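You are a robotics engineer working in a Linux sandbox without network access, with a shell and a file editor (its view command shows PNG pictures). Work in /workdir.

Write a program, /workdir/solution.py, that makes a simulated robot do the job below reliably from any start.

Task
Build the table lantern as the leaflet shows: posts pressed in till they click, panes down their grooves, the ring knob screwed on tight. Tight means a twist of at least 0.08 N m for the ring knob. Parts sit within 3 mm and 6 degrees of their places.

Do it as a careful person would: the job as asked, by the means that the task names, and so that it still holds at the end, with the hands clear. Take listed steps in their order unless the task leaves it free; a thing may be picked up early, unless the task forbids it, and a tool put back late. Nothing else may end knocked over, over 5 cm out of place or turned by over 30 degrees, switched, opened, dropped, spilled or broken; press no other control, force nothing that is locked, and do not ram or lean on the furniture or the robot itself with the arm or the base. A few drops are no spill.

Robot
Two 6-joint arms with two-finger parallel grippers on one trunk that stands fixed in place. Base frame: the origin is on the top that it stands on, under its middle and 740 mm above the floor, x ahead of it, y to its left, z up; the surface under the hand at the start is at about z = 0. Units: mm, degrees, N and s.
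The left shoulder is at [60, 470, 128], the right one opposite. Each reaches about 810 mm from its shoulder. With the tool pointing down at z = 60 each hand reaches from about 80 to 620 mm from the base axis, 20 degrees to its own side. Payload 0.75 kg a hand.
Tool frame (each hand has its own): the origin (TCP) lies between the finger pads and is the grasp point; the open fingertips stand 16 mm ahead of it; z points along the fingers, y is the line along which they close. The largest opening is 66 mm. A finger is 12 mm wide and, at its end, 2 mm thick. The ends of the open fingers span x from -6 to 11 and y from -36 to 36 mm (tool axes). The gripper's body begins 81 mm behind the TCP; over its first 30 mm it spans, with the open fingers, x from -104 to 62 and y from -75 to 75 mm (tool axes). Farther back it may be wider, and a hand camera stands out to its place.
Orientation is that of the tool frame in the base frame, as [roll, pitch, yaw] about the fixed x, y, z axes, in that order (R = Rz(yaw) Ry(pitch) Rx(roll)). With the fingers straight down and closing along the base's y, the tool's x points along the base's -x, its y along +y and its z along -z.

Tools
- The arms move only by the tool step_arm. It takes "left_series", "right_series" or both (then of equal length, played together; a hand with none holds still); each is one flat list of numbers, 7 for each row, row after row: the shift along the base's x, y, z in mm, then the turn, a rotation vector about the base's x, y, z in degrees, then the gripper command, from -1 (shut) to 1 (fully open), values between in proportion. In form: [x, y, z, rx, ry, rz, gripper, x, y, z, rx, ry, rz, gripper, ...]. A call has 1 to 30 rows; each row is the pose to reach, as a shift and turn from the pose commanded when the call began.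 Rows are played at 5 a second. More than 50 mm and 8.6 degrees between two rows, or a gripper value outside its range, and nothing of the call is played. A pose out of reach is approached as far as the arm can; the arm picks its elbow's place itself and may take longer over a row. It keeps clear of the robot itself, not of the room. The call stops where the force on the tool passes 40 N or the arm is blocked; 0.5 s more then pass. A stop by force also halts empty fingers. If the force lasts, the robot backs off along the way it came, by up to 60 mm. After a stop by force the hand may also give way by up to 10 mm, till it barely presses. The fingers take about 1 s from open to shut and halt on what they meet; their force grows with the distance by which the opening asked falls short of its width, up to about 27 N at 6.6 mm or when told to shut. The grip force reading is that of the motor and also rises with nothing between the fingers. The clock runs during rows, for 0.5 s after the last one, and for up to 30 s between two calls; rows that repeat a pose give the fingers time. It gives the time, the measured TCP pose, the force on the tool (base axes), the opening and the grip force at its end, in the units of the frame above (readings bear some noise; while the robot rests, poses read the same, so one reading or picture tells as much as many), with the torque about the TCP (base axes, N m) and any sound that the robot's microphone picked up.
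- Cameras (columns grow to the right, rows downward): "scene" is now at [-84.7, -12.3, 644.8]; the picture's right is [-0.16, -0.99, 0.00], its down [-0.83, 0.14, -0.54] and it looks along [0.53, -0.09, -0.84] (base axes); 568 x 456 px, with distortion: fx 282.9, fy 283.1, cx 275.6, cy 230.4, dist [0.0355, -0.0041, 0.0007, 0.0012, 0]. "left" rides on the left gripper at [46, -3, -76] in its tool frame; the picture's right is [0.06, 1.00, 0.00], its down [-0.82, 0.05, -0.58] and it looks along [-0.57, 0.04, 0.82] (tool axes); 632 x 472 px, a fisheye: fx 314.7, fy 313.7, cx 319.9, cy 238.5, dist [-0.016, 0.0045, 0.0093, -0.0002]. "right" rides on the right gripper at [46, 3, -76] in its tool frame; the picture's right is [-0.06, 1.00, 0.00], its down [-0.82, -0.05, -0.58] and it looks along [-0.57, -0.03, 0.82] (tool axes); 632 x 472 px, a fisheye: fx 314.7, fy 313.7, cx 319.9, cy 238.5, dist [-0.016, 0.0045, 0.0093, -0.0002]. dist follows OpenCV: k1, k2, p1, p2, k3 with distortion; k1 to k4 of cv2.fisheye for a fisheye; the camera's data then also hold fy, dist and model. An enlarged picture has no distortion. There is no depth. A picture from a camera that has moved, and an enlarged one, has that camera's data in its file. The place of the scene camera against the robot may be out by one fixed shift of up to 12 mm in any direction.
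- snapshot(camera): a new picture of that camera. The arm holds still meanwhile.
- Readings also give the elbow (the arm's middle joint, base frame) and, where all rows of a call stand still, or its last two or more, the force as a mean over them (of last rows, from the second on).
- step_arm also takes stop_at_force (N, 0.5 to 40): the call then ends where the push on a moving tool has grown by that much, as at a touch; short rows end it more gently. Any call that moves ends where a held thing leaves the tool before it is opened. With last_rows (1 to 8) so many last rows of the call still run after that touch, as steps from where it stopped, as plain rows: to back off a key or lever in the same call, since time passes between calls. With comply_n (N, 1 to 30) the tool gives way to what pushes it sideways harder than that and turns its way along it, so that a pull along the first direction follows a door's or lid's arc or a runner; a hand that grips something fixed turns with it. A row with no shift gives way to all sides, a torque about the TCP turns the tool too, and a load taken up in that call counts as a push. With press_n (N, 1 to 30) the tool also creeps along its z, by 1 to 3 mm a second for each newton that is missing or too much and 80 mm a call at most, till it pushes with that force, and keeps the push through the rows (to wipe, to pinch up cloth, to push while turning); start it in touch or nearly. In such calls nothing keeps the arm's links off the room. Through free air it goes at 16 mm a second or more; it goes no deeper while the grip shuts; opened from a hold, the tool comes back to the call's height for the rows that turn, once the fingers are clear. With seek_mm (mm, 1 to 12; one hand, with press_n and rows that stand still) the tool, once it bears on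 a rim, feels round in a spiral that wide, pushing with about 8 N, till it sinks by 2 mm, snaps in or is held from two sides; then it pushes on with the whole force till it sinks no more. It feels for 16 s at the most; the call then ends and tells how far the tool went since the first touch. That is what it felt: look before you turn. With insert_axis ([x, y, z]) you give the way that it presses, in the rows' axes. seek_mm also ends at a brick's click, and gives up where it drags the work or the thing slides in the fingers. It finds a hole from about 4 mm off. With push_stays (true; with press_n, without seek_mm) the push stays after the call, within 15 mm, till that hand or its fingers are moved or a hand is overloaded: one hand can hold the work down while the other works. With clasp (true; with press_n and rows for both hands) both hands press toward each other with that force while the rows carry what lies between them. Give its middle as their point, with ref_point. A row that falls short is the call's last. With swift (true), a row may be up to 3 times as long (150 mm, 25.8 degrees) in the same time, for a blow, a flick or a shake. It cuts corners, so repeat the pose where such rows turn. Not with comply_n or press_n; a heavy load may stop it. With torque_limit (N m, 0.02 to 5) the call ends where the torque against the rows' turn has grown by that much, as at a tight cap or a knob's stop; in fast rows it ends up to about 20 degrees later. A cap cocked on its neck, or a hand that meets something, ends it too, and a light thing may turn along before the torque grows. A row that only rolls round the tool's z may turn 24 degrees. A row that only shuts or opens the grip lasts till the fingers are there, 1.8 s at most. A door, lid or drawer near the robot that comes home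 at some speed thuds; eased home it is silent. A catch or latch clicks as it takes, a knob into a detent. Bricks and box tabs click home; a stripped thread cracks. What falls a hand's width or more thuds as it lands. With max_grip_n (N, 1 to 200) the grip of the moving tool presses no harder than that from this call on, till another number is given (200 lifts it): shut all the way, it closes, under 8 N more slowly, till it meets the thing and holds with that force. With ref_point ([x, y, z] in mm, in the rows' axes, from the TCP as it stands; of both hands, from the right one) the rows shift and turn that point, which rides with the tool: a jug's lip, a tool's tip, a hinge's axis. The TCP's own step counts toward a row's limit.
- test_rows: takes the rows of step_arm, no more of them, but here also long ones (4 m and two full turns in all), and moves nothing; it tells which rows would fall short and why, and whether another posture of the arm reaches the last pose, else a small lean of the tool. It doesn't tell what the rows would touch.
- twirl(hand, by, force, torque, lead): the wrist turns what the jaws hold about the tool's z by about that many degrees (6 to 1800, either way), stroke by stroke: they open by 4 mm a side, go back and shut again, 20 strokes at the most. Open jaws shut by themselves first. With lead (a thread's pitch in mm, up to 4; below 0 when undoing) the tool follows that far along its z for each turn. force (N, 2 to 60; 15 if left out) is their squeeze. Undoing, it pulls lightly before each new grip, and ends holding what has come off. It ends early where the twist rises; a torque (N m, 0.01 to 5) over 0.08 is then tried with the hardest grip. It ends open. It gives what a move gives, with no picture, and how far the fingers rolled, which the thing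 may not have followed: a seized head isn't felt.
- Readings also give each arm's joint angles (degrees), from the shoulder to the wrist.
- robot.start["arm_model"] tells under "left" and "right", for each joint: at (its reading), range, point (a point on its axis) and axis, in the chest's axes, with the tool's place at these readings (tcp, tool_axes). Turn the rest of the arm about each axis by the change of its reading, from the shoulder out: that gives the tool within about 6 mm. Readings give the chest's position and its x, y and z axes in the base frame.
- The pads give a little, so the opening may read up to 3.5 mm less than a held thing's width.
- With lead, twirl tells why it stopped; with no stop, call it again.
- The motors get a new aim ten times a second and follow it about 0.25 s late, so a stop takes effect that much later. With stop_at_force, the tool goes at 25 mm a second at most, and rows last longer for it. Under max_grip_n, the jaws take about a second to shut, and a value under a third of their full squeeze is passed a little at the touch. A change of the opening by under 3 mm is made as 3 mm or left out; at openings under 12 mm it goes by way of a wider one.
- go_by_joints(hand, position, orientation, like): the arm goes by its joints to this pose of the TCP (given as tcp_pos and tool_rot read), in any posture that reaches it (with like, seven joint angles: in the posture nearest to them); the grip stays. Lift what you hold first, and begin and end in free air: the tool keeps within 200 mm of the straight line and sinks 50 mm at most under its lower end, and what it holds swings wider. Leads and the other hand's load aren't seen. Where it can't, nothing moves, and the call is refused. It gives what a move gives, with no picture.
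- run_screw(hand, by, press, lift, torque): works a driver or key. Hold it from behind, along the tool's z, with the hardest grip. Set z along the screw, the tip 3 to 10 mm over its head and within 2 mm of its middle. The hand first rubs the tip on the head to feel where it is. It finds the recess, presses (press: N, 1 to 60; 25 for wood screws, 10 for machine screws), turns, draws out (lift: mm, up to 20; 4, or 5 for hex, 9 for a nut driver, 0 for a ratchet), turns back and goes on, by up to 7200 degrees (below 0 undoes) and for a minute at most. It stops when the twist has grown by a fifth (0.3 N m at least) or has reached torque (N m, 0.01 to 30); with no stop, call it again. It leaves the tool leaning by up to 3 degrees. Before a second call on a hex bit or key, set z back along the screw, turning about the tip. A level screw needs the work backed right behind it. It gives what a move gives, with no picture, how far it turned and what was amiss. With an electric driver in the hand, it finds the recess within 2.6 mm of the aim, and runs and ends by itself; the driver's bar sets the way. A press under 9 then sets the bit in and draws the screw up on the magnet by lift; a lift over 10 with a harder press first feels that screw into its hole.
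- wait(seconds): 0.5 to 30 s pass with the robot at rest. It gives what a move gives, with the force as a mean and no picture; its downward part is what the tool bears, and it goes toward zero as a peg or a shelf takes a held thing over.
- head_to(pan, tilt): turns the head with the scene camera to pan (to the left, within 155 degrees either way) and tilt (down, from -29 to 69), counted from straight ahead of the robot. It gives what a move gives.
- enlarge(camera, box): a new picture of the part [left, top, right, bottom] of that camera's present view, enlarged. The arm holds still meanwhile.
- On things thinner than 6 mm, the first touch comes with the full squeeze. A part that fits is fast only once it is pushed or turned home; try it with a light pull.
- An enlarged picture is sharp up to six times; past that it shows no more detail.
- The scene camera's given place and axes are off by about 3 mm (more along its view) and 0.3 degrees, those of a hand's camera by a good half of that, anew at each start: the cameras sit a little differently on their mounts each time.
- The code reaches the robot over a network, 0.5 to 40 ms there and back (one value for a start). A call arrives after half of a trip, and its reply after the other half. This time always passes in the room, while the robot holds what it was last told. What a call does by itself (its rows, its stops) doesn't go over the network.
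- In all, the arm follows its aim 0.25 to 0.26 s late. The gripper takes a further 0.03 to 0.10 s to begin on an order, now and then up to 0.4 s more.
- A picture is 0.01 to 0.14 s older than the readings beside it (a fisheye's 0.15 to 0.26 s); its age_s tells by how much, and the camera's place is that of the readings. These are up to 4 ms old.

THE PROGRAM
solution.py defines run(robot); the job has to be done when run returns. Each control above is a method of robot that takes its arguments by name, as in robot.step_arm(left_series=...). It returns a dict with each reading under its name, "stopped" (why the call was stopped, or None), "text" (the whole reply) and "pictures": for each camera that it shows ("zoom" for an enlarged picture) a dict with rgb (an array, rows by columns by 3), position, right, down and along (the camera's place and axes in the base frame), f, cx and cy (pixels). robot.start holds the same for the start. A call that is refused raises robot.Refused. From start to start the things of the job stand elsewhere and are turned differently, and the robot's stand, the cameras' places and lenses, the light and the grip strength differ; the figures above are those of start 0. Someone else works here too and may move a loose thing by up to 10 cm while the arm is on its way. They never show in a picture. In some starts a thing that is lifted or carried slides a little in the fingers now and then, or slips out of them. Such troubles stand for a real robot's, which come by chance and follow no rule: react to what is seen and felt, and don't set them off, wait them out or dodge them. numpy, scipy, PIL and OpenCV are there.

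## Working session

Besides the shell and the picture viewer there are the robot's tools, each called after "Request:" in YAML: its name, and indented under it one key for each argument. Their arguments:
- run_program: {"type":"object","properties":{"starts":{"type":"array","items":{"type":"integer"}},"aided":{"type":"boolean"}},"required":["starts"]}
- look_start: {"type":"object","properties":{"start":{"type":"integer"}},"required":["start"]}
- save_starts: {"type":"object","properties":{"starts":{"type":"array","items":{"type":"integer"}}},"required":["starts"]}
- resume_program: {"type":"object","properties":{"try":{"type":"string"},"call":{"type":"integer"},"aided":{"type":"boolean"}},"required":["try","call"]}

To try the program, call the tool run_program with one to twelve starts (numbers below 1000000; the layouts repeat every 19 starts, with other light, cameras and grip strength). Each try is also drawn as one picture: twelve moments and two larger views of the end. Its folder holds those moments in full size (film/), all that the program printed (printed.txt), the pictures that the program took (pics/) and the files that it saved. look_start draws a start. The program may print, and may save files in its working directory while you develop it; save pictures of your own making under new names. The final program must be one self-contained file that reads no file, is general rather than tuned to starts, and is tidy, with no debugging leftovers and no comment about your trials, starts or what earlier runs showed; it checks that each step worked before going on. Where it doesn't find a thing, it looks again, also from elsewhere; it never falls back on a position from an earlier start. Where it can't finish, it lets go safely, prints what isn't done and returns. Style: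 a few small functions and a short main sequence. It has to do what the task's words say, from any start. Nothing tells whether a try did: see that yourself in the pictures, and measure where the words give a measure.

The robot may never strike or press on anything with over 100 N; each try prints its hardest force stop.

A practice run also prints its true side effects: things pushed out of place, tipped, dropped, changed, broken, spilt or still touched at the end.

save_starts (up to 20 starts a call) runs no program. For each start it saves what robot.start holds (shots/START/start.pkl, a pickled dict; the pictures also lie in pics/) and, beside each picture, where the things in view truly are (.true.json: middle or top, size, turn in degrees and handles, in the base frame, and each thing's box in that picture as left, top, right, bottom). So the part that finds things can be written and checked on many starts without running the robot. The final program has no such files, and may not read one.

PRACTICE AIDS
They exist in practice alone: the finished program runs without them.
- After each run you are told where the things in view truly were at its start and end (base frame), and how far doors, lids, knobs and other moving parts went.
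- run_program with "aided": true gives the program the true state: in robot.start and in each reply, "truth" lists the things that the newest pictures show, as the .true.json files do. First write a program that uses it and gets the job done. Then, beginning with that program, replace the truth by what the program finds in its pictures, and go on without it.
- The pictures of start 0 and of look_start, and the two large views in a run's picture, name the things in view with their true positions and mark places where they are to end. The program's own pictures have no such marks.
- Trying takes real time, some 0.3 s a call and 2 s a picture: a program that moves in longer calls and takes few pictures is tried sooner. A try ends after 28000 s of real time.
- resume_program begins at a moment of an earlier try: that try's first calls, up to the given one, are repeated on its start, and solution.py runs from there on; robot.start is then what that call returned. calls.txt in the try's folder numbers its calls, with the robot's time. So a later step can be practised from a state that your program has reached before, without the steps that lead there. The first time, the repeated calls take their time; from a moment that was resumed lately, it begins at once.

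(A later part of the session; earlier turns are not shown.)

```bash
cd /workdir && ls && wc -l src/*.py dev/*.py && cat dev/site.py && cat src/h_parts.py
```

```text
build.py
dev
fits.sh
last.sh
mont.py
pano
pics
runs
shots
solution.py
src
start0
    75 src/a_geo.py
    98 src/b2_parts.py
    65 src/b_shapes.py
   164 src/c_vision.py
    64 src/d_kin.py
   207 src/e_world.py
   165 src/f_arm.py
    95 src/g_plan.py
   183 src/h_parts.py
   340 src/j_job.py
    12 dev/an2.py
     8 dev/an2b.py
     7 dev/an3.py
    62 dev/basic.py
    53 dev/dims.py
    45 dev/dims2.py
    33 dev/dims3.py
    28 dev/dims4.py
   118 dev/hooks.py
    15 dev/lay.py
     7 dev/pano.py
    10 dev/plot.py
    20 dev/selfcol.py
    14 dev/selfcol2.py
    14 dev/selfcol3.py
    10 dev/side.py
    12 dev/site.py
    21 dev/srch.py
    17 dev/stiff.py
    39 dev/x1.py
    20 dev/x2.py
    14 dev/x3.py
    26 dev/x4.py
    26 dev/x5.py
    10 dev/x6.py
  2097 total
exec(open('/workdir/solution.py').read())
import warnings;warnings.simplefilter('ignore')
say=lambda *a:None
for n in map(int,_sys.argv[1:]):
    t0=_time.time();b=offline(n);here=b.base.pose;out=[]
    try:
        S=choose_site(b.hands,b.base,places(b));b.base.local=S;t1=_time.time()
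        for parts,place in places(b):
            w,pl=choose(b.hands,parts,S@place);out.append('%s%.1f'%(''.join(h.hand.name[0] for h in w.holds),w.cost+effort(w.holds[-1].hand,leaving(w.part.kind,pl@w.holds[-1].pose))))
            w.part.put(b.base,inv(S)@pl,spread(1,1));parts.remove(w.part)
    except Trouble as e: out.append(str(e));S=b.base.pose
    print(n,S[:2,3],(S-here)[:2,3],twist_of(S@inv(here))[5].round(),*out,'%.0fs %.0fs'%(t1-t0,_time.time()-t1),flush=True)


# ---------------------------------------------------------------- how each part is taken and put in

PAD = 3.6, 0, 11    # the middle of the pads in the tool frame


def holds(point, yaws, tilts, pad=PAD):
    """Tool poses on a part that have the pads at this point of it."""
    return np.array([shift(*point) @ turn(z=yaw) @ turn(y=180 + tilt) @ shift(*np.negative(pad))
                     for yaw in yaws for tilt in tilts])


def either(first, last, step=5):
    return [side * angle for side in (1, -1) for angle in range(first, last + 1, step)]


def turns(yaws, T=np.eye(4)):
    return np.array([turn(z=yaw) @ T for yaw in yaws])


class Grip:
    """A way to hold a part: its width there, the fingers' opening and way before and after, and the tool's poses."""

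    def __init__(self, width, opening, depth, *poses):
        self.width, self.opening, self.depth, self.holds = width, opening, depth, np.vstack(poses)
        self.balls = np.vstack([hand_balls(opening), hand_balls(width)])


@dataclasses.dataclass
class Kind:
    name: str
    shape: Shape
    rests: list         # the poses in which it may rest on the table
    grips: tuple = ()   # it is put in with the last; each of the others can pass it on to the next
    turns: tuple = (0,)  # the turns about its z that leave it the same
    entry: float = 0.0  # its height over its place when it first meets what takes it
    foot: float = 0.0   # the height of its leading end in its own frame


TILTS = range(-60, 61, 5)
SQUARELY = turns(range(0, 90, 6))
LEAFLET = Kind('leaflet', leaflet_shape(), turns(range(-112, -67, 2)))
POST_BOARD = Kind('post board', board_shape((100, 35), 21, 4.8), turns(range(-180, 0, 5)))
PANE_BOARD = Kind('pane board', board_shape((100, 60), 25, (2.25, 46.6)), turns(range(-180, 0, 5)))
BASE = Kind('base', base_shape(), SQUARELY, [Grip(48, 66, 30, holds((0, 0, 31), range(0, 360, 15), range(-30, 31, 10)))])
CANDLE = Kind('candle', candle_shape(), [np.eye(4), *turns(range(0, 180, 10), shift(-35, 0, 20) @ turn(y=90))],
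              [Grip(40, 56, 45, holds((0, 0, 52), range(0, 360, 30), range(-60, 61, 10)))], range(0, 360, 30), 10)
POST = Kind('post', post_shape(), turns(range(0, 360, 6), shift(-55, 0, 8) @ turn(y=90)),
            [Grip(16, 36, 65, holds((0, 0, 80), QUARTERS, TILTS))], QUARTERS, 13.5, -14)
PANE = Kind('pane', pane_shape(), [],
            [Grip(3, 24, 50, *(holds((x, 0, 75), (0,), np.sign(x) * np.array([50, 55, 60, 65])) for x in (-30, 30)),
                  *(holds((x, 0, 75), (180,), -np.sign(x) * np.array([50, 55, 60, 65])) for x in (-30, 30))),
             Grip(3, 24, 50, holds((0, 0, 84), (0, 180), range(-25, 26, 5)), holds((0, 0, 101), (0, 180), either(30, 40)))],
            (0, 180), 125)
FRAME = Kind('top frame', frame_shape(), SQUARELY,
             [Grip(21, 42, 30, *(turn(z=a) @ holds((0, 50.5, 7.5), (0, 180), TILTS) for a in QUARTERS))], QUARTERS, 9)
ROOF = Kind('roof', roof_shape(), SQUARELY, [Grip(34, 56, 40, holds((0, 0, 55), QUARTERS, TILTS))], QUARTERS, 8)
KNOB = Kind('ring knob', knob_shape(), [*turns(range(0, 360, 15), shift(z=8) @ turn(x=105.5) @ shift(z=-23)),
                                        *turns(range(0, 180, 15))],
            [Grip(32, 50, 40, holds((0, 0, 29), (90, 270), either(70, 115), (3.6, 0, 12.5))),
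             Grip(24, 42, 40, holds((0, 0, 5), 180 + np.array(either(66, 114, 8)), either(100, 150, 10), (3.6, 0, 9))),
             Grip(6, 30, 15, holds((0, 0, 29), (0, 180), (0,), (0, 0, 4.5)))], range(0, 360, 20), 9)


class Part(Thing):
    """A thing of the job. Till it is found it counts as being far above the table."""

    def __init__(self, belief, kind, parent=None, local=shift(z=5000), cov=spread(1, 1)):
        super().__init__(belief, kind.name, kind.shape, parent, local, cov)
        self.kind = kind

    def in_fingers(self, mm, degrees):
        """The covariance of the held part's twist for these errors in the tool frame, at the pads."""
        A = carry(inv(self.local) @ shift(*PAD))
        return A @ spread(mm, degrees) @ A.T

    def slack(self):
        if isinstance(self.parent, Hand):
            return self.in_fingers([5, 0.1, 5], [0.1, 6, 0.1])
        return turned(self.pose, spread(2.5, 2.5) if self.parent else spread([12, 12, 0.1], [0.1, 0.1, 8]))


# ---------------------------------------------------------------- choosing hands and holds

Hold = collections.namedtuple('Hold', 'hand grip pose')
Way = collections.namedtuple('Way', 'cost part holds')


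def effort(hand, poses):
    """How awkward these tool poses are, summed over the first axis; infinite where one is out of reach."""
    q = hand.angles(poses)
    spare = hand.spare(q)
    cost = 4 / (spare.clip(0) + 2) + 3 * (1 + poses[..., 2, 2]) + ((60 - q[..., 2]).clip(0) / 40) ** 2
    return np.where(spare > 1, cost + (q[..., 3] / 100) ** 2 + (q[..., 5] / 300) ** 2, np.inf).sum(0)


def crowding(room, least):
    return np.where(room > least, 8 / (np.maximum(room, least) - least + 3), np.inf)


def strain(hand, part, grip, poses):
    """The effort of these tool poses, and more where the hand comes near other things."""
    cost = effort(hand, poses)
    easiest = np.argsort(cost)[:min(250, np.isfinite(cost).sum())]
    room = np.zeros(len(cost))
    room[easiest] = clearance(hand, hand.angles(poses[:, easiest]), grip.balls, [part]).min(0)
    return cost + crowding(room, 0.5)


def taking(grip, at):
    """The tool's poses before, at and after the grip."""
    return np.array([at @ shift(z=-grip.depth - 15), at, shift(z=40) @ at])


def leaving(kind, at):
    """The tool's poses before, at and after a part is put in."""
    return np.array([shift(z=kind.entry + 5) @ at, at, at @ shift(z=-kind.grips[-1].depth)])


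@functools.cache
def passing(giver, taker):
    """The cost of passing a part from each hold of one grip to each hold of another."""
    a, b = (grip.balls[np.r_[0:len(grip.balls):3, -11:0]] for grip in (giver, taker))
    theirs = apply(taker.holds, b[:, :3])
    room = [(norm(mine[:, None, None] - theirs, axis=-1) - a[:, 3, None, None] - b[:, 3]).min((0, 2))
            for mine in apply(giver.holds, a[:, :3])]
    return 4 + 2 * crowding(np.array(room), 4)


def ways_to_hold(hands, parts):
    """For each hand and hold with which one of these like parts can be put in, the easiest way to get it so."""
    best, grips = {}, parts[0].kind.grips
    for part, hand, first in itertools.product(parts, hands, range(len(grips))):
        grip = grips[first]
        costs = strain(hand, part, grip, taking(grip, part.pose @ grip.holds))
        chains = [[Hold(hand, grip, pose)] for pose in grip.holds]
        for before, grip in itertools.pairwise(grips[first:]):
            hand, costs = hand.other, costs[:, None] + passing(before, grip)
            chains = [chains[i] + [Hold(hand, grip, pose)] for i, pose in zip(costs.argmin(0), grip.holds)]
            costs = costs.min(0)
        for i, (cost, chain) in enumerate(zip(costs, chains)):
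            if cost < best.get((hand, i), [np.inf])[0]:
                best[hand, i] = Way(cost, part, chain)
    return list(best.values())


def choose(hands, parts, place):
    """The easiest way to bring one of these like parts to a place, and the place, turned as suits that way."""
    kind, best, all_ways = parts[0].kind, (np.inf, None, None), ways_to_hold(hands, parts)
    for hand in hands:
        options = [(w, place @ T) for w in all_ways if w.holds[-1].hand is hand for T in turns(kind.turns)]
        if options:
            poses = leaving(kind, np.array([T @ w.holds[-1].pose for w, T in options]))
            costs = strain(hand, None, kind.grips[-1], poses) + [w.cost for w, _ in options]
            if costs.min() < best[0]:
                best = costs.min(), *options[costs.argmin()]
    if best[0] == np.inf:
        raise Trouble(f'no hand can bring the {kind.name} to its place')
    return best[1:]


def choose_site(hands, base, steps):
    """The pose on the table, with a clear way to it, at which the lantern is easiest to build."""
    here = shift(*base.pose[:2, 3]) @ turn(z=yaw_of(base.pose))
    sites = np.array([here] + [shift(x, y) @ turn(z=yaw_of(here) + a) for x in range(140, 400, 10)
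                               for y in range(-120, 150, 10) for a in range(-45, 45, 7)])
    boxes = boxes_of((t.shape, t.pose) for t in base.belief.things() if t is not base)[1:]
    rim = np.linspace(square(66, 12), np.roll(square(66, 12), 1, 0), 8).reshape(-1, 3)
    room = box_gaps(apply(sites, rim), boxes).min(1)
    sites, cost = sites[room > 10], 40 / room[room > 10] + 3 * (sites != here).any((1, 2))[room > 10]
    for (parts, place), kept in zip(reversed(steps), np.geomspace(1500, 40, len(steps)).astype(int)):
        kind, least = parts[0].kind, np.full(len(sites), np.inf)
        for way in ways_to_hold(hands, parts):
            at = sites[:, None] @ place @ turns(kind.turns[:4]) @ way.holds[-1].pose
            least = np.minimum(least, way.cost + effort(way.holds[-1].hand, leaving(kind, at)[:2]).min(1))
        order = np.argsort(cost + least)[:kept]
        sites, cost = sites[order], (cost + least)[order]
        DBG.append((kind.name, least[order][0], np.isfinite(cost).sum(), sites[0, :2, 3]))
    for site in sites[np.isfinite(cost)]:
        if box_gaps(apply(np.array([between(here, site, s) for s in np.linspace(0.2, 1, 12)]), rim), boxes).min() > 6:
            return site
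    raise Trouble('there is no place for the lantern that the hands reach')
```

```bash
cd /workdir && cat src/j_job.py && cat dev/hooks.py
```

```text
# ---------------------------------------------------------------- finding the things

TABLE = np.array([*itertools.product(range(-40, 601, 80), range(-560, 561, 80), (0, 100)), (700, -300, 280), (700, 300, 280)])


class Bench:
    """The robot and the things on its table."""

    def __init__(self, robot):
        belief = Belief()
        Thing(belief, 'robot', robot_shape())
        self.scene = Camera(belief, robot, 'scene', None, camera_pose(robot.start['pictures']['scene']), spread(7, 0.3))
        self.hands = self.left, self.right = [Hand(belief, robot, side) for side in ('left', 'right')]
        self.left.other, self.right.other = self.right, self.left
        self.parts = [Part(belief, kind) for kind in (LEAFLET, BASE, POST_BOARD, PANE_BOARD, ROOF, FRAME, CANDLE, KNOB)]
        _, self.base, self.post_board, self.pane_board, self.roof, self.frame, self.candle, self.knob = self.parts
        self.posts = [Part(belief, POST, self.post_board, shift(x, 0, 21), spread([0.4, 0.4, 0.2], 1)) for x in SLOTS]
        self.panes = [Part(belief, PANE, self.pane_board, shift(x, 0, 25) @ turn(y=-1.75) @ turn(z=90) @ shift(z=-18),
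                           spread([0.7, 0.5, 0.3], [1.5, 0.2, 0.4])) for x in SLOTS]


def park(hand):
    rest = np.array([5 * hand.linkage.signs[0], -35, 75, 0, 110, 0])
    if np.abs(hand.q - rest).max() > 5:
        travel(hand, rest)


def peer(hand, point, yaws=range(0, 360, 15), distance=280):
    """Takes the hand's camera to the easiest place from which it sees the point along one of these yaws."""
    poses = holds(point, yaws, (-30, -20, -10, 0), apply(hand.camera.local, [0, 0, distance]))
    cost = effort(hand, poses[None])
    cost[cost < np.inf] += 25 * crowding(clearance(hand, hand.angles(poses[cost < np.inf]), hand_balls(66)), 35)
    if cost.min() == np.inf:
        raise Trouble(f'the {hand.name} hand has no place to look from')
    hand.opening = 66
    travel(hand, hand.angles(poses[cost.argmin()]))


def find(bench, parts):
    """Looks for the parts all over the table, with the scene camera and, failing that, with the hands' cameras."""
    for hand in (None, bench.right, bench.left):
        if hand:
            peer(hand, hand.linkage.shoulder * [4, 0.4, 0], distance=480)
        camera = hand.camera if hand else bench.scene
        view = camera.view(TABLE, 500 if hand else 850)
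        parts = [p for p in parts if not camera.see(view, p) and not camera.discover(view, p)]
        if hand:
            park(hand)
        if not parts:
            return
    raise Trouble(f'cannot find the {parts[0].name}')


def survey(bench):
    """Finds everything, and learns how each arm errs from looks at things that the scene camera has seen."""
    for hand in bench.hands:
        hand.find_aim()
        hand.swing([hand.q - 15 * SHOULDER])
        park(hand)
        hand.camera.look(hand)
    find(bench, bench.parts)
    for hand, thing in ((bench.right, bench.roof), (bench.left, bench.post_board)):
        for target in (thing, bench.base):
            with contextlib.suppress(Trouble):
                peer(hand, target.pose[:3, 3], distance=330)
                hand.camera.look(target)
        park(hand)


def confirm(cameras, *things):
    """Looks at the things with each camera; one of them at least must find each."""
    for thing, found in zip(things, np.any([camera.look(*things) for camera in cameras], 0)):
        if not found:
            raise Trouble(f'the {thing.name} is not where it was expected')


def find_wick(bench, candle):
    """Tells the ends of a lying candle apart by the pale wick."""
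    hand, flip = bench.left if candle.pose[1, 3] > 0 else bench.right, shift(z=70) @ turn(y=180)
    peer(hand, apply(candle.pose, [0, 0, 35]), yaw_of(candle.pose @ turn(y=-90)) + np.array([0, 180, *either(15, 165, 150)]), 240)
    if (inv(candle.pose) @ hand.camera.pose)[2, 3] < 35:
        candle.put(None, candle.pose @ flip, candle.slack() / 4 + spread(0.2, 0.2))
    confirm([hand.camera], candle)
    spots = apply(candle.pose, [[x, y, 72] for x, y in itertools.product(np.linspace(-5, 5, 21), repeat=2)])
    view = hand.camera.view(apply(candle.pose, circle(25, 70)))
    u, v = np.clip(view.project(spots), 0, view.size - 1).astype(int).T
    paleness = cv2.blur(view.rgb, (3, 3))[v, u, 2] / (cv2.blur(view.rgb, (3, 3))[v, u, 0] + 1.0)
    DBG.append(np.percentile(paleness, [50, 97]))
    if np.percentile(paleness, 97) < 1.2 * np.median(paleness):
        candle.put(None, candle.pose @ flip, candle.slack() / 16 + spread(0.2, 0.2))


# ---------------------------------------------------------------- taking and passing

def holding(hand, part):
    return part.parent is hand and max(part.grip.width - 5, part.grip.width / 3) < hand.gap < part.grip.width + 3


def check_hold(hand, part):
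    if not holding(hand, part):
        raise Trouble(f'the {part.name} is not in the fingers')


def grab(part, hand, grip, hold, seen):
    """Closes the hand on the part, guided by looks at the things in seen."""
    hand.opening = grip.opening
    travel(hand, hand.angles(part.pose @ hold @ shift(z=-grip.depth - 15)))
    if not hand.camera.look(*seen)[0]:
        raise Trouble(f'the {seen[0].name} is not where it was expected')
    hand.line(part.pose @ hold @ shift(z=-grip.depth), 20)
    hand.line(part.pose @ hold, 10)
    hand.camera.look(*seen)
    hand.settle(part.pose @ hold, PAD, 1.5)
    hand.grip(0)
    part.attach(hand)
    part.grip = grip
    part.doubt(part.in_fingers([0.3, 5, 0.3], [5, 0.3, 5]))
    hand.belief.learn(hand, part, inv(hold), inv(part.in_fingers([100, 0.3, 100], [0.3, 100, 0.4])))
    check_hold(hand, part)


def pick(part, hand, grip, hold):
    """Grips the part and lifts it clear of where it stood."""
    seen = [part.parent, part] if part.parent else [part]
    part.origin = part.parent, part.local
    grab(part, hand, grip, hold, seen)
    hand.line(shift(z=40) @ hand.pose, 6, hold=2)
    check_hold(hand, part)


def hand_over(part, taker, grip, hold):
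    """Passes the part to the other hand in the air."""
    giver, random = taker.other, np.random.default_rng(0)
    park(taker)
    meetings = poses_of(shift(300, 0, 240), np.c_[random.uniform(-130, 130, (8000, 3)),
                                                  Rotation.random(8000, 0).as_rotvec(degrees=True)])
    giving = np.array([meetings @ inv(part.local) @ shift(z=z) for z in (0, -60)])
    getting = np.array([meetings @ hold @ shift(z=z) for z in (0, -grip.depth - 15)])
    cost = effort(giver, giving) + effort(taker, getting)
    cost += meetings[:, 2, 2] < (0.8 if part.kind is PANE else -1)
    best = np.argsort(cost)[:min(60, np.isfinite(cost).sum())]
    room = np.minimum(clearance(giver, giver.angles(giving[:, best])),
                      clearance(taker, taker.angles(getting[:, best]), grip.balls, [part])).min(0)
    if not (room > 30).any():
        raise Trouble(f'the hands cannot meet to pass the {part.name}')
    travel(giver, giver.angles(giving[0, best[np.argmin(cost[best] + 10 * crowding(room, 30))]]))
    check_hold(giver, part)
    part.doubt(part.in_fingers(0.5, 2))
    giver.camera.look(part)
    opening = part.grip.opening
    grab(part, taker, grip, hold, [giver] if part.kind is PANE else [part])
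    giver.grip(opening)
    giver.line(giver.pose @ shift(z=-60), 12)
    park(giver)


def move_base(bench, steps):
    """Drags the base, bearing half its weight, till it stands where the hands reach all its places."""
    base, grip = bench.base, BASE.grips[0]
    for _ in range(4):
        site = choose_site(bench.hands, base, steps)
        if norm(twist_of(inv(base.pose) @ site)) < 5:
            return
        ends = np.array([base.pose @ grip.holds @ shift(z=-grip.depth - 15), base.pose @ grip.holds, site @ grip.holds])
        along = np.abs(ends[1, :, :3, 1] @ (site - base.pose)[:3, 3])
        cost = np.array([strain(hand, base, grip, ends) - along / 30 for hand in bench.hands])
        h, i = np.unravel_index(cost.argmin(), cost.shape)
        hand = bench.hands[h]
        grab(base, hand, grip, grip.holds[i], [base])
        lift = hand.lean(-6, PAD)
        hand.bias = hand.bias + lift
        hand.play([hand.aim + lift] * 2)
        for _ in range(2):
            hand.line(site @ inv(base.local), 5, free=False)
        hand.bias = hand.bias - lift
        hand.play([hand.aim - lift] * 2)
        hand.grip(grip.opening)
        flat = shift(*base.pose[:2, 3]) @ turn(z=yaw_of(base.pose))
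        base.put(None, flat, spread([5, 5, 0.2], [0.1, 0.1, 8]))
        hand.line(hand.pose @ shift(z=-grip.depth - 15))
        hand.camera.look(base)
        park(hand)
        confirm([bench.scene], base)


# ---------------------------------------------------------------- putting in

def offset(part, seat, place):
    """The part's twist from its place on the seat."""
    return twist_of(inv(seat.pose @ place) @ part.pose)


def lowering(hand, part, mm):
    """The turn of the shoulder that lowers the part by so much."""
    return SHOULDER * np.degrees(mm / norm((part.pose[:3, 3] - hand.linkage.shoulder)[:2]))


def line_up(hand, part, seat, place, height):
    """Holds the part where the shoulder alone, lowering it by height, takes it to its entry."""
    q = hand.angles(seat.pose @ place @ shift(z=part.kind.entry) @ inv(part.local)) - lowering(hand, part, height)
    hand.settle(hand.pose_at(q), apply(part.local, [0, 0, part.kind.foot]))


def enter(hand, part, seat, place, depth):
    """Lowers the part to this depth below its entry, at first by the shoulder alone, so that the other
    joints stay where they stick; tells whether it went in."""
    drop = offset(part, seat, place)[2] - part.kind.entry + 4
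    arc = np.linspace(hand.q, hand.q + lowering(hand, part, drop), 5)[1:]
    end = seat.pose @ place @ shift(z=part.kind.entry - depth) @ inv(part.local)
    hand.follow([*arc, arc[-1], *hand.straight(hand.pose_at(arc[-1]), end, 3)], free=False)
    return offset(part, seat, place)[2] < part.kind.entry - 4.5


def put_in(bench, hand, part, seat, place):
    """Brings the held part over its place, watched by the other hand's camera too, and slides it home."""
    kind, entry = part.kind, seat.pose @ place @ shift(z=part.kind.entry)
    travel(hand, hand.angles(entry @ inv(part.local)) - 3 * SHOULDER)
    check_hold(hand, part)
    yaws = yaw_of(entry) + np.array(either(45, 135, 15)) if kind is PANE else range(0, 360, 15)
    with contextlib.suppress(Trouble):
        peer(hand.other, apply(entry, [0, 0, 10]), yaws)
    cameras = [hand.camera, hand.other.camera, bench.scene]
    for _ in range(4):
        part.doubt(part.in_fingers([1.5, 0.2, 1.5], [0.3, 1.5, 0.3]))
        confirm(cameras, seat, part)
        line_up(hand, part, seat, place, 5)
        for camera in cameras[:2]:
            camera.look(seat, part)
        line_up(hand, part, seat, place, 4)
        hand.heard = ''
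        if enter(hand, part, seat, place, 10):
            break
        hand.line(seat.pose @ place @ shift(z=kind.entry + 12) @ inv(part.local), 5)
        check_hold(hand, part)
    else:
        raise Trouble(f'the {part.name} does not enter')
    for z in [z for z in (105, 80, 40, -2) if z < kind.entry and kind is not KNOB]:
        hand.line(seat.pose @ place @ shift(z=z) @ inv(part.local), 4, free=False)
        if offset(part, seat, place)[2] > z + 7:
            raise Trouble(f'the {part.name} sticks')
    return cameras


def press_home(hand, post):
    """Bears down on the post, harder each time, till it clicks."""
    for newtons in (10, 14, 18, 22, 26):
        if 'snap' not in hand.heard and 'click' not in hand.heard:
            aim, lean = hand.aim, hand.lean(newtons, post.local[:3, 3])
            hand.play([aim + share * lean for share in (0.3, 0.6, 0.8, 0.9, 1, 1, 1, 1, 0.6, 0.3, 0)])
    if 'snap' not in hand.heard and 'click' not in hand.heard:
        raise Trouble('a post does not click')


def screw_on(hand, knob, roof, place):
    """Turns the knob down its stud, half a turn for each grip, till it twists the fingers apart."""
    turned_by, held, hold = 0, hand.gap, inv(knob.local)
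    push = hand.lean(2, PAD)
    while turned_by < 3600:
        step = 90 if turned_by < 1700 else 15
        if hand.q[5] + step > 165:
            hand.grip(46)
            hand.spin(-180)
            knob.attach(roof)
            axis = roof.pose @ place @ shift(z=max(0, 6.4 - turned_by / 360))
            tool = axis @ turn(z=yaw_of(inv(axis) @ hand.pose @ turn(y=180))) @ KNOB.grips[-1].holds[0]
            hand.settle(tool, (0, 0, 0), 1.5)
            hand.grip(0)
            knob.put(hand, inv(KNOB.grips[-1].holds[0]), spread(1, 1))
            check_hold(hand, knob)
            held, push = hand.gap, hand.lean(2, PAD)
        hand.spin(step, push)
        turned_by, push = turned_by + step, 0
        DBG.append(('screw', turned_by, hand.gap, hand.reply[hand.name + '_ft_torque'], hand.reply[hand.name + '_force'], offset(knob, roof, place)[:3]))
        if hand.gap > held + 0.4 and abs(hand.reply[hand.name + '_ft_torque'][2]) > 0.25:
            return hand.spin(-8)
    raise Trouble('the knob does not get tight')


def let_go(hand, part, seat, place, cameras):
    """Opens, withdraws and sees that the part sits in its place."""
    hand.line(hand.pose @ shift(z=-0.5), free=False)
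    hand.grip(part.grip.opening)
    if part.kind is KNOB:
        place = place @ turn(z=yaw_of(inv(seat.pose @ place) @ part.pose))
    part.put(seat, place, spread(1, [1, 1, 8 if part.kind is KNOB else 1]))
    hand.line(hand.pose @ shift(z=-part.grip.depth), 12, hold=2)
    confirm(cameras, seat, part)
    miss = offset(part, seat, place)
    if norm(miss[:3]) > 2.5 or norm(miss[3:5]) > 4:
        raise Trouble(f'the {part.name} does not sit in its place')


def install(bench, parts, seat, place):
    """Puts one of these like parts in its place, and strikes it from the list."""
    for hand in bench.hands:
        park(hand)
    if parts[0].kind is CANDLE and parts[0].pose[2, 2] < 0.5:
        find_wick(bench, parts[0])
    (_, part, chain), place = choose(bench.hands, parts, seat.pose @ place)
    hand, place = chain[-1].hand, inv(seat.pose) @ place
    pick(part, *chain[0])
    for hold in chain[1:]:
        hand_over(part, *hold)
    if part.kind is KNOB:
        place = place @ turn(z=hand.angles(seat.pose @ place @ inv(part.local))[5] + 150)
    cameras = put_in(bench, hand, part, seat, place)
    if part.kind is POST:
        press_home(hand, part)
    if part.kind is KNOB:
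        screw_on(hand, part, seat, place)
    let_go(hand, part, seat, place, cameras)
    parts.remove(part)


# ---------------------------------------------------------------- the job

def places(bench):
    """The leaflet's steps: the like parts of which one is taken, and its place on the base; far corners first."""
    corners = sorted(square(50, 24), key=lambda p: -norm(apply(bench.base.pose, p) - bench.left.linkage.shoulder))
    return ([([bench.candle], shift(z=24))] + [(bench.posts, shift(*corner)) for corner in corners]
            + [(bench.panes, turn(z=yaw) @ shift(0, 50, 24)) for yaw in QUARTERS]
            + [([bench.frame], shift(z=139.3)), ([bench.roof], shift(z=143.3)), ([bench.knob], shift(z=209.3))])


def run(robot):
    bench = Bench(robot)
    try:
        survey(bench)
        move_base(bench, places(bench))
        for parts, place in places(bench):
            if parts[0] is bench.knob:
                install(bench, parts, bench.roof, shift(z=66))
            else:
                install(bench, parts, bench.base, place)
        for hand in bench.hands:
            park(hand)
    except Trouble as trouble:
        print('Not finished:', trouble)
# ---- development hooks (never part of the final file)
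import pickle as _pk, os as _os, time as _time, sys as _sys, traceback as _tb
np.set_printoptions(precision=1,suppress=True,linewidth=220)
LOG=[];CALLS=[0];_t0=_time.time();_F=[None]
def say(*a):
    if _F[0] is None: _F[0]=open('log.txt','w') if 'runs' in _os.getcwd() else _sys.stdout
    print(*a,file=_F[0],flush=True)
class _Dbg(list):
    def append(s,x): say('    dbg',*(x if isinstance(x,tuple) else [x]))
DBG=_Dbg()
class Counted:
    def __init__(s,robot): s._r=robot;s.start=robot.start;s.Refused=robot.Refused;s.truth=robot.start.get('truth');s.clock=0
    def __getattr__(s,n):
        if n.startswith('__'): raise AttributeError(n)
        f=getattr(s._r,n)
        def g(**k):
            try: r=f(**k)
            except s.Refused as e: CALLS[0]+=1;say('   !! refused',n,e);raise
            CALLS[0]+=1
            if r.get('truth'): s.truth=r['truth']
            s.clock=r.get('clock',s.clock)
            if r.get('stopped') or 'out of reach' in r.get('text',''): say('   !!',n,r.get('stopped'),[l[:200] for l in r['text'].split('\n') if 'out of reach' in l])
            snd=[l for l in r.get('text','').split('\n') if 'heard' in l]
            if snd: say('   ~~',snd)
            return r
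        return g
def _draw(view,shape,T,others,name):
    im=((view.rgb/255.)**0.7*255).astype(np.uint8)[:,:,::-1].copy()
    s=visible(view,shape,T,others,1500)
    if len(s[0]):
        d=misfit(view,s,T[None],False)[0]
        for p,e in zip(view.project(apply(T,s[0])),d): cv2.circle(im,tuple(np.rint(p).astype(int)),0 if e<1.5 else 1,(0,255,0) if e<1.5 else (0,0,255),-1)
    cv2.putText(im,name,(65,18),0,.55,(0,255,255),1)
    _os.makedirs('fits',exist_ok=True);cv2.imwrite('fits/'+name.split(' ')[0]+'.jpg',im,[1,88]);return len(s[0])
_fit=fit;_last=[]
def fit(view,shape,T,cov,others,*a):
    f=_fit(view,shape,T,cov,others,*a)
    if not a: _last.append(f.score)
    _V[:]=view,shape,others;return f
_V=[]
_learn=Camera.learn
def learn(self,thing,f):
    if f.pose is None: say('  not found',thing.name);return False
    C=self.belief.error(self,thing);t=twist_of(inv(thing.pose)@f.pose);view,shape,others=_V;sc='/'.join('%.2f'%x for x in _last);_last.clear()
    if f.score==0: say(f'  [--- c{CALLS[0]}] {self.name}>{thing.name} hidden');return False
    n=_draw(view,shape,f.pose,others,f'{len(LOG):03d} {self.name} {thing.name} {f.score:.2f}');r=_learn(self,thing,f)
    say(f'  [{len(LOG):03d} c{CALLS[0]}] {self.name}>{thing.name} {sc or "%.2f"%f.score} n{n} d{t} chi{t@inv(C+spread(.2,.1))@t:.0f} sd{np.sqrt(np.diag(self.belief.error(self,thing)))}'+('' if r else ' NO'))
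    LOG.append(0);return r
Camera.learn=learn
def _wrap(name,before=None,after=None):
    f=globals()[name]
    def g(*a,**k):
        if before: before(*a,**k)
        r=f(*a,**k)
        if after: after(r,*a,**k)
        return r
    globals()[name]=g
def _ft(h): return h.reply[h.name+'_force'],h.reply[h.name+'_ft_torque']
def _stamp(): return f'c{CALLS[0]} t{_B[0].left.robot.clock:.0f} r{_time.time()-_t0:.0f}'
_B=[None];_N=[0]
def _inst(b,parts,seat,place): _N[0]+=1;save(b,'%02d'%_N[0]);say('==',_N[0],parts[0].name,_stamp())
_wrap('install',_inst)
_wrap('move_base',lambda b,s:(save(b,'00'),say('== base',_stamp())))
_wrap('choose',None,lambda r,*a:say(' way %.1f'%r[0].cost,[(h.hand.name,twist_of(h.pose).round().tolist()) for h in r[0].holds]))
_wrap('choose_site',None,lambda r,h,b,s:say(' site',twist_of(r),'from',twist_of(b.pose),_stamp()))
_wrap('grab',None,lambda r,p,h,g,hold,seen:say(' grabbed gap',h.gap,'hold err',twist_of(inv(hold)@inv(p.local)),'grip',h.reply[h.name+'_grip_force']))
_wrap('pick',None,lambda r,p,h,*a:say(' lifted',h.gap,*_ft(h),_stamp()))
_wrap('line_up',None,lambda r,h,p,s,pl,z:say(' hover',offset(p,s,pl),'q',h.q))
_wrap('enter',None,lambda r,h,p,s,pl,z:say(' enter',r,offset(p,s,pl),*_ft(h)))
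_wrap('put_in',lambda b,h,p,s,pl:say(' put_in',_stamp()),lambda r,b,h,p,s,pl:say(' down',offset(p,s,pl),*_ft(h),h.gap))
_wrap('let_go',None,lambda r,h,p,s,pl,c:say(' sits',offset(p,s,pl)))
_wrap('peer',None,lambda r,h,*a,**k:say(' peer',h.name,h.q))
_Ti=Trouble.__init__
def _ti(s,*a): say(' TROUBLE',*a,'c%d'%CALLS[0]);_Ti(s,*a)
Trouble.__init__=_ti
def true_pose(t):
    x,y,z=t['centre'];n=t['name']
    if 'knob' in n: return shift(x,y,z)@turn(z=t['yaw'])@turn(x=t['tilt']+.5*(t['tilt']>100))@shift(z=-23)
    if 'bees' in n and t['tilt']>80: return shift(x,y,0)@turn(z=t['yaw']+90)@shift(-35,0,20)@turn(y=90)
    dz={'cast':17,'snow':57,'bees':35,'top ':6,'corn':56,'post':10.5,'pane':12.5}.get(n[:4],37.5 if 'roof' in n else 132.5)
    T=shift(x,y,z-dz)@turn(z=t['yaw'])
    if abs(T[2,3])<1.1: T[2,3]=0
    return T
class _P(_pk.Pickler):
    def persistent_id(s,o):
        if isinstance(o,Counted): return 'robot'
        if isinstance(o,type) and globals().get(o.__name__) is o: return o.__name__
        if isinstance(o,(Kind,Grip,Shape)):
            for k,v in globals().items():
                if v is o: return k
                if isinstance(v,Kind):
                    if v.shape is o: return k+'.shape'
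                    for i,g in enumerate(v.grips):
                        if g is o: return f'{k}.grips[{i}]'
def save(bench,tag):
    with open(f'state_{tag}.pkl','wb') as f: _P(f).dump((bench,CALLS[0],_N[0]))
def load(robot,path):
    class U(_pk.Unpickler):
        def persistent_load(s,k): return robot if k=='robot' else eval(k)
    bench,CALLS[0],n=U(open(path,'rb')).load();_N[0]=max(n-1,0);_B[0]=bench
    return bench
class Off:
    Refused=KeyError;clock=0
    def __init__(s,n): s.start=_pk.load(open(f'/workdir/shots/{n}/start.pkl','rb'))
def offline(n):
    import json
    tr=json.load(open(f'/workdir/shots/{n}/pics/000_scene.true.json'))['things'];b=Bench(Off(n))
    for p in b.parts: p.put(None,true_pose([t for t in tr if p.name in t['name']][0]),spread(1,1))
    for h in b.hands: h.joints.reading=np.array([5*h.linkage.signs[0],-35,75,0,110,0.]);h.joints.correct()
    return b
_Bi=Bench.__init__
def _bi(s,r): _B[0]=s;_Bi(s,r)
Bench.__init__=_bi
_run=run
def run(robot):
    try: _run(Counted(robot))
    except Exception: say(_tb.format_exc());raise
    finally: say('END',_stamp());print('END',_stamp(),'step',_N[0])
```

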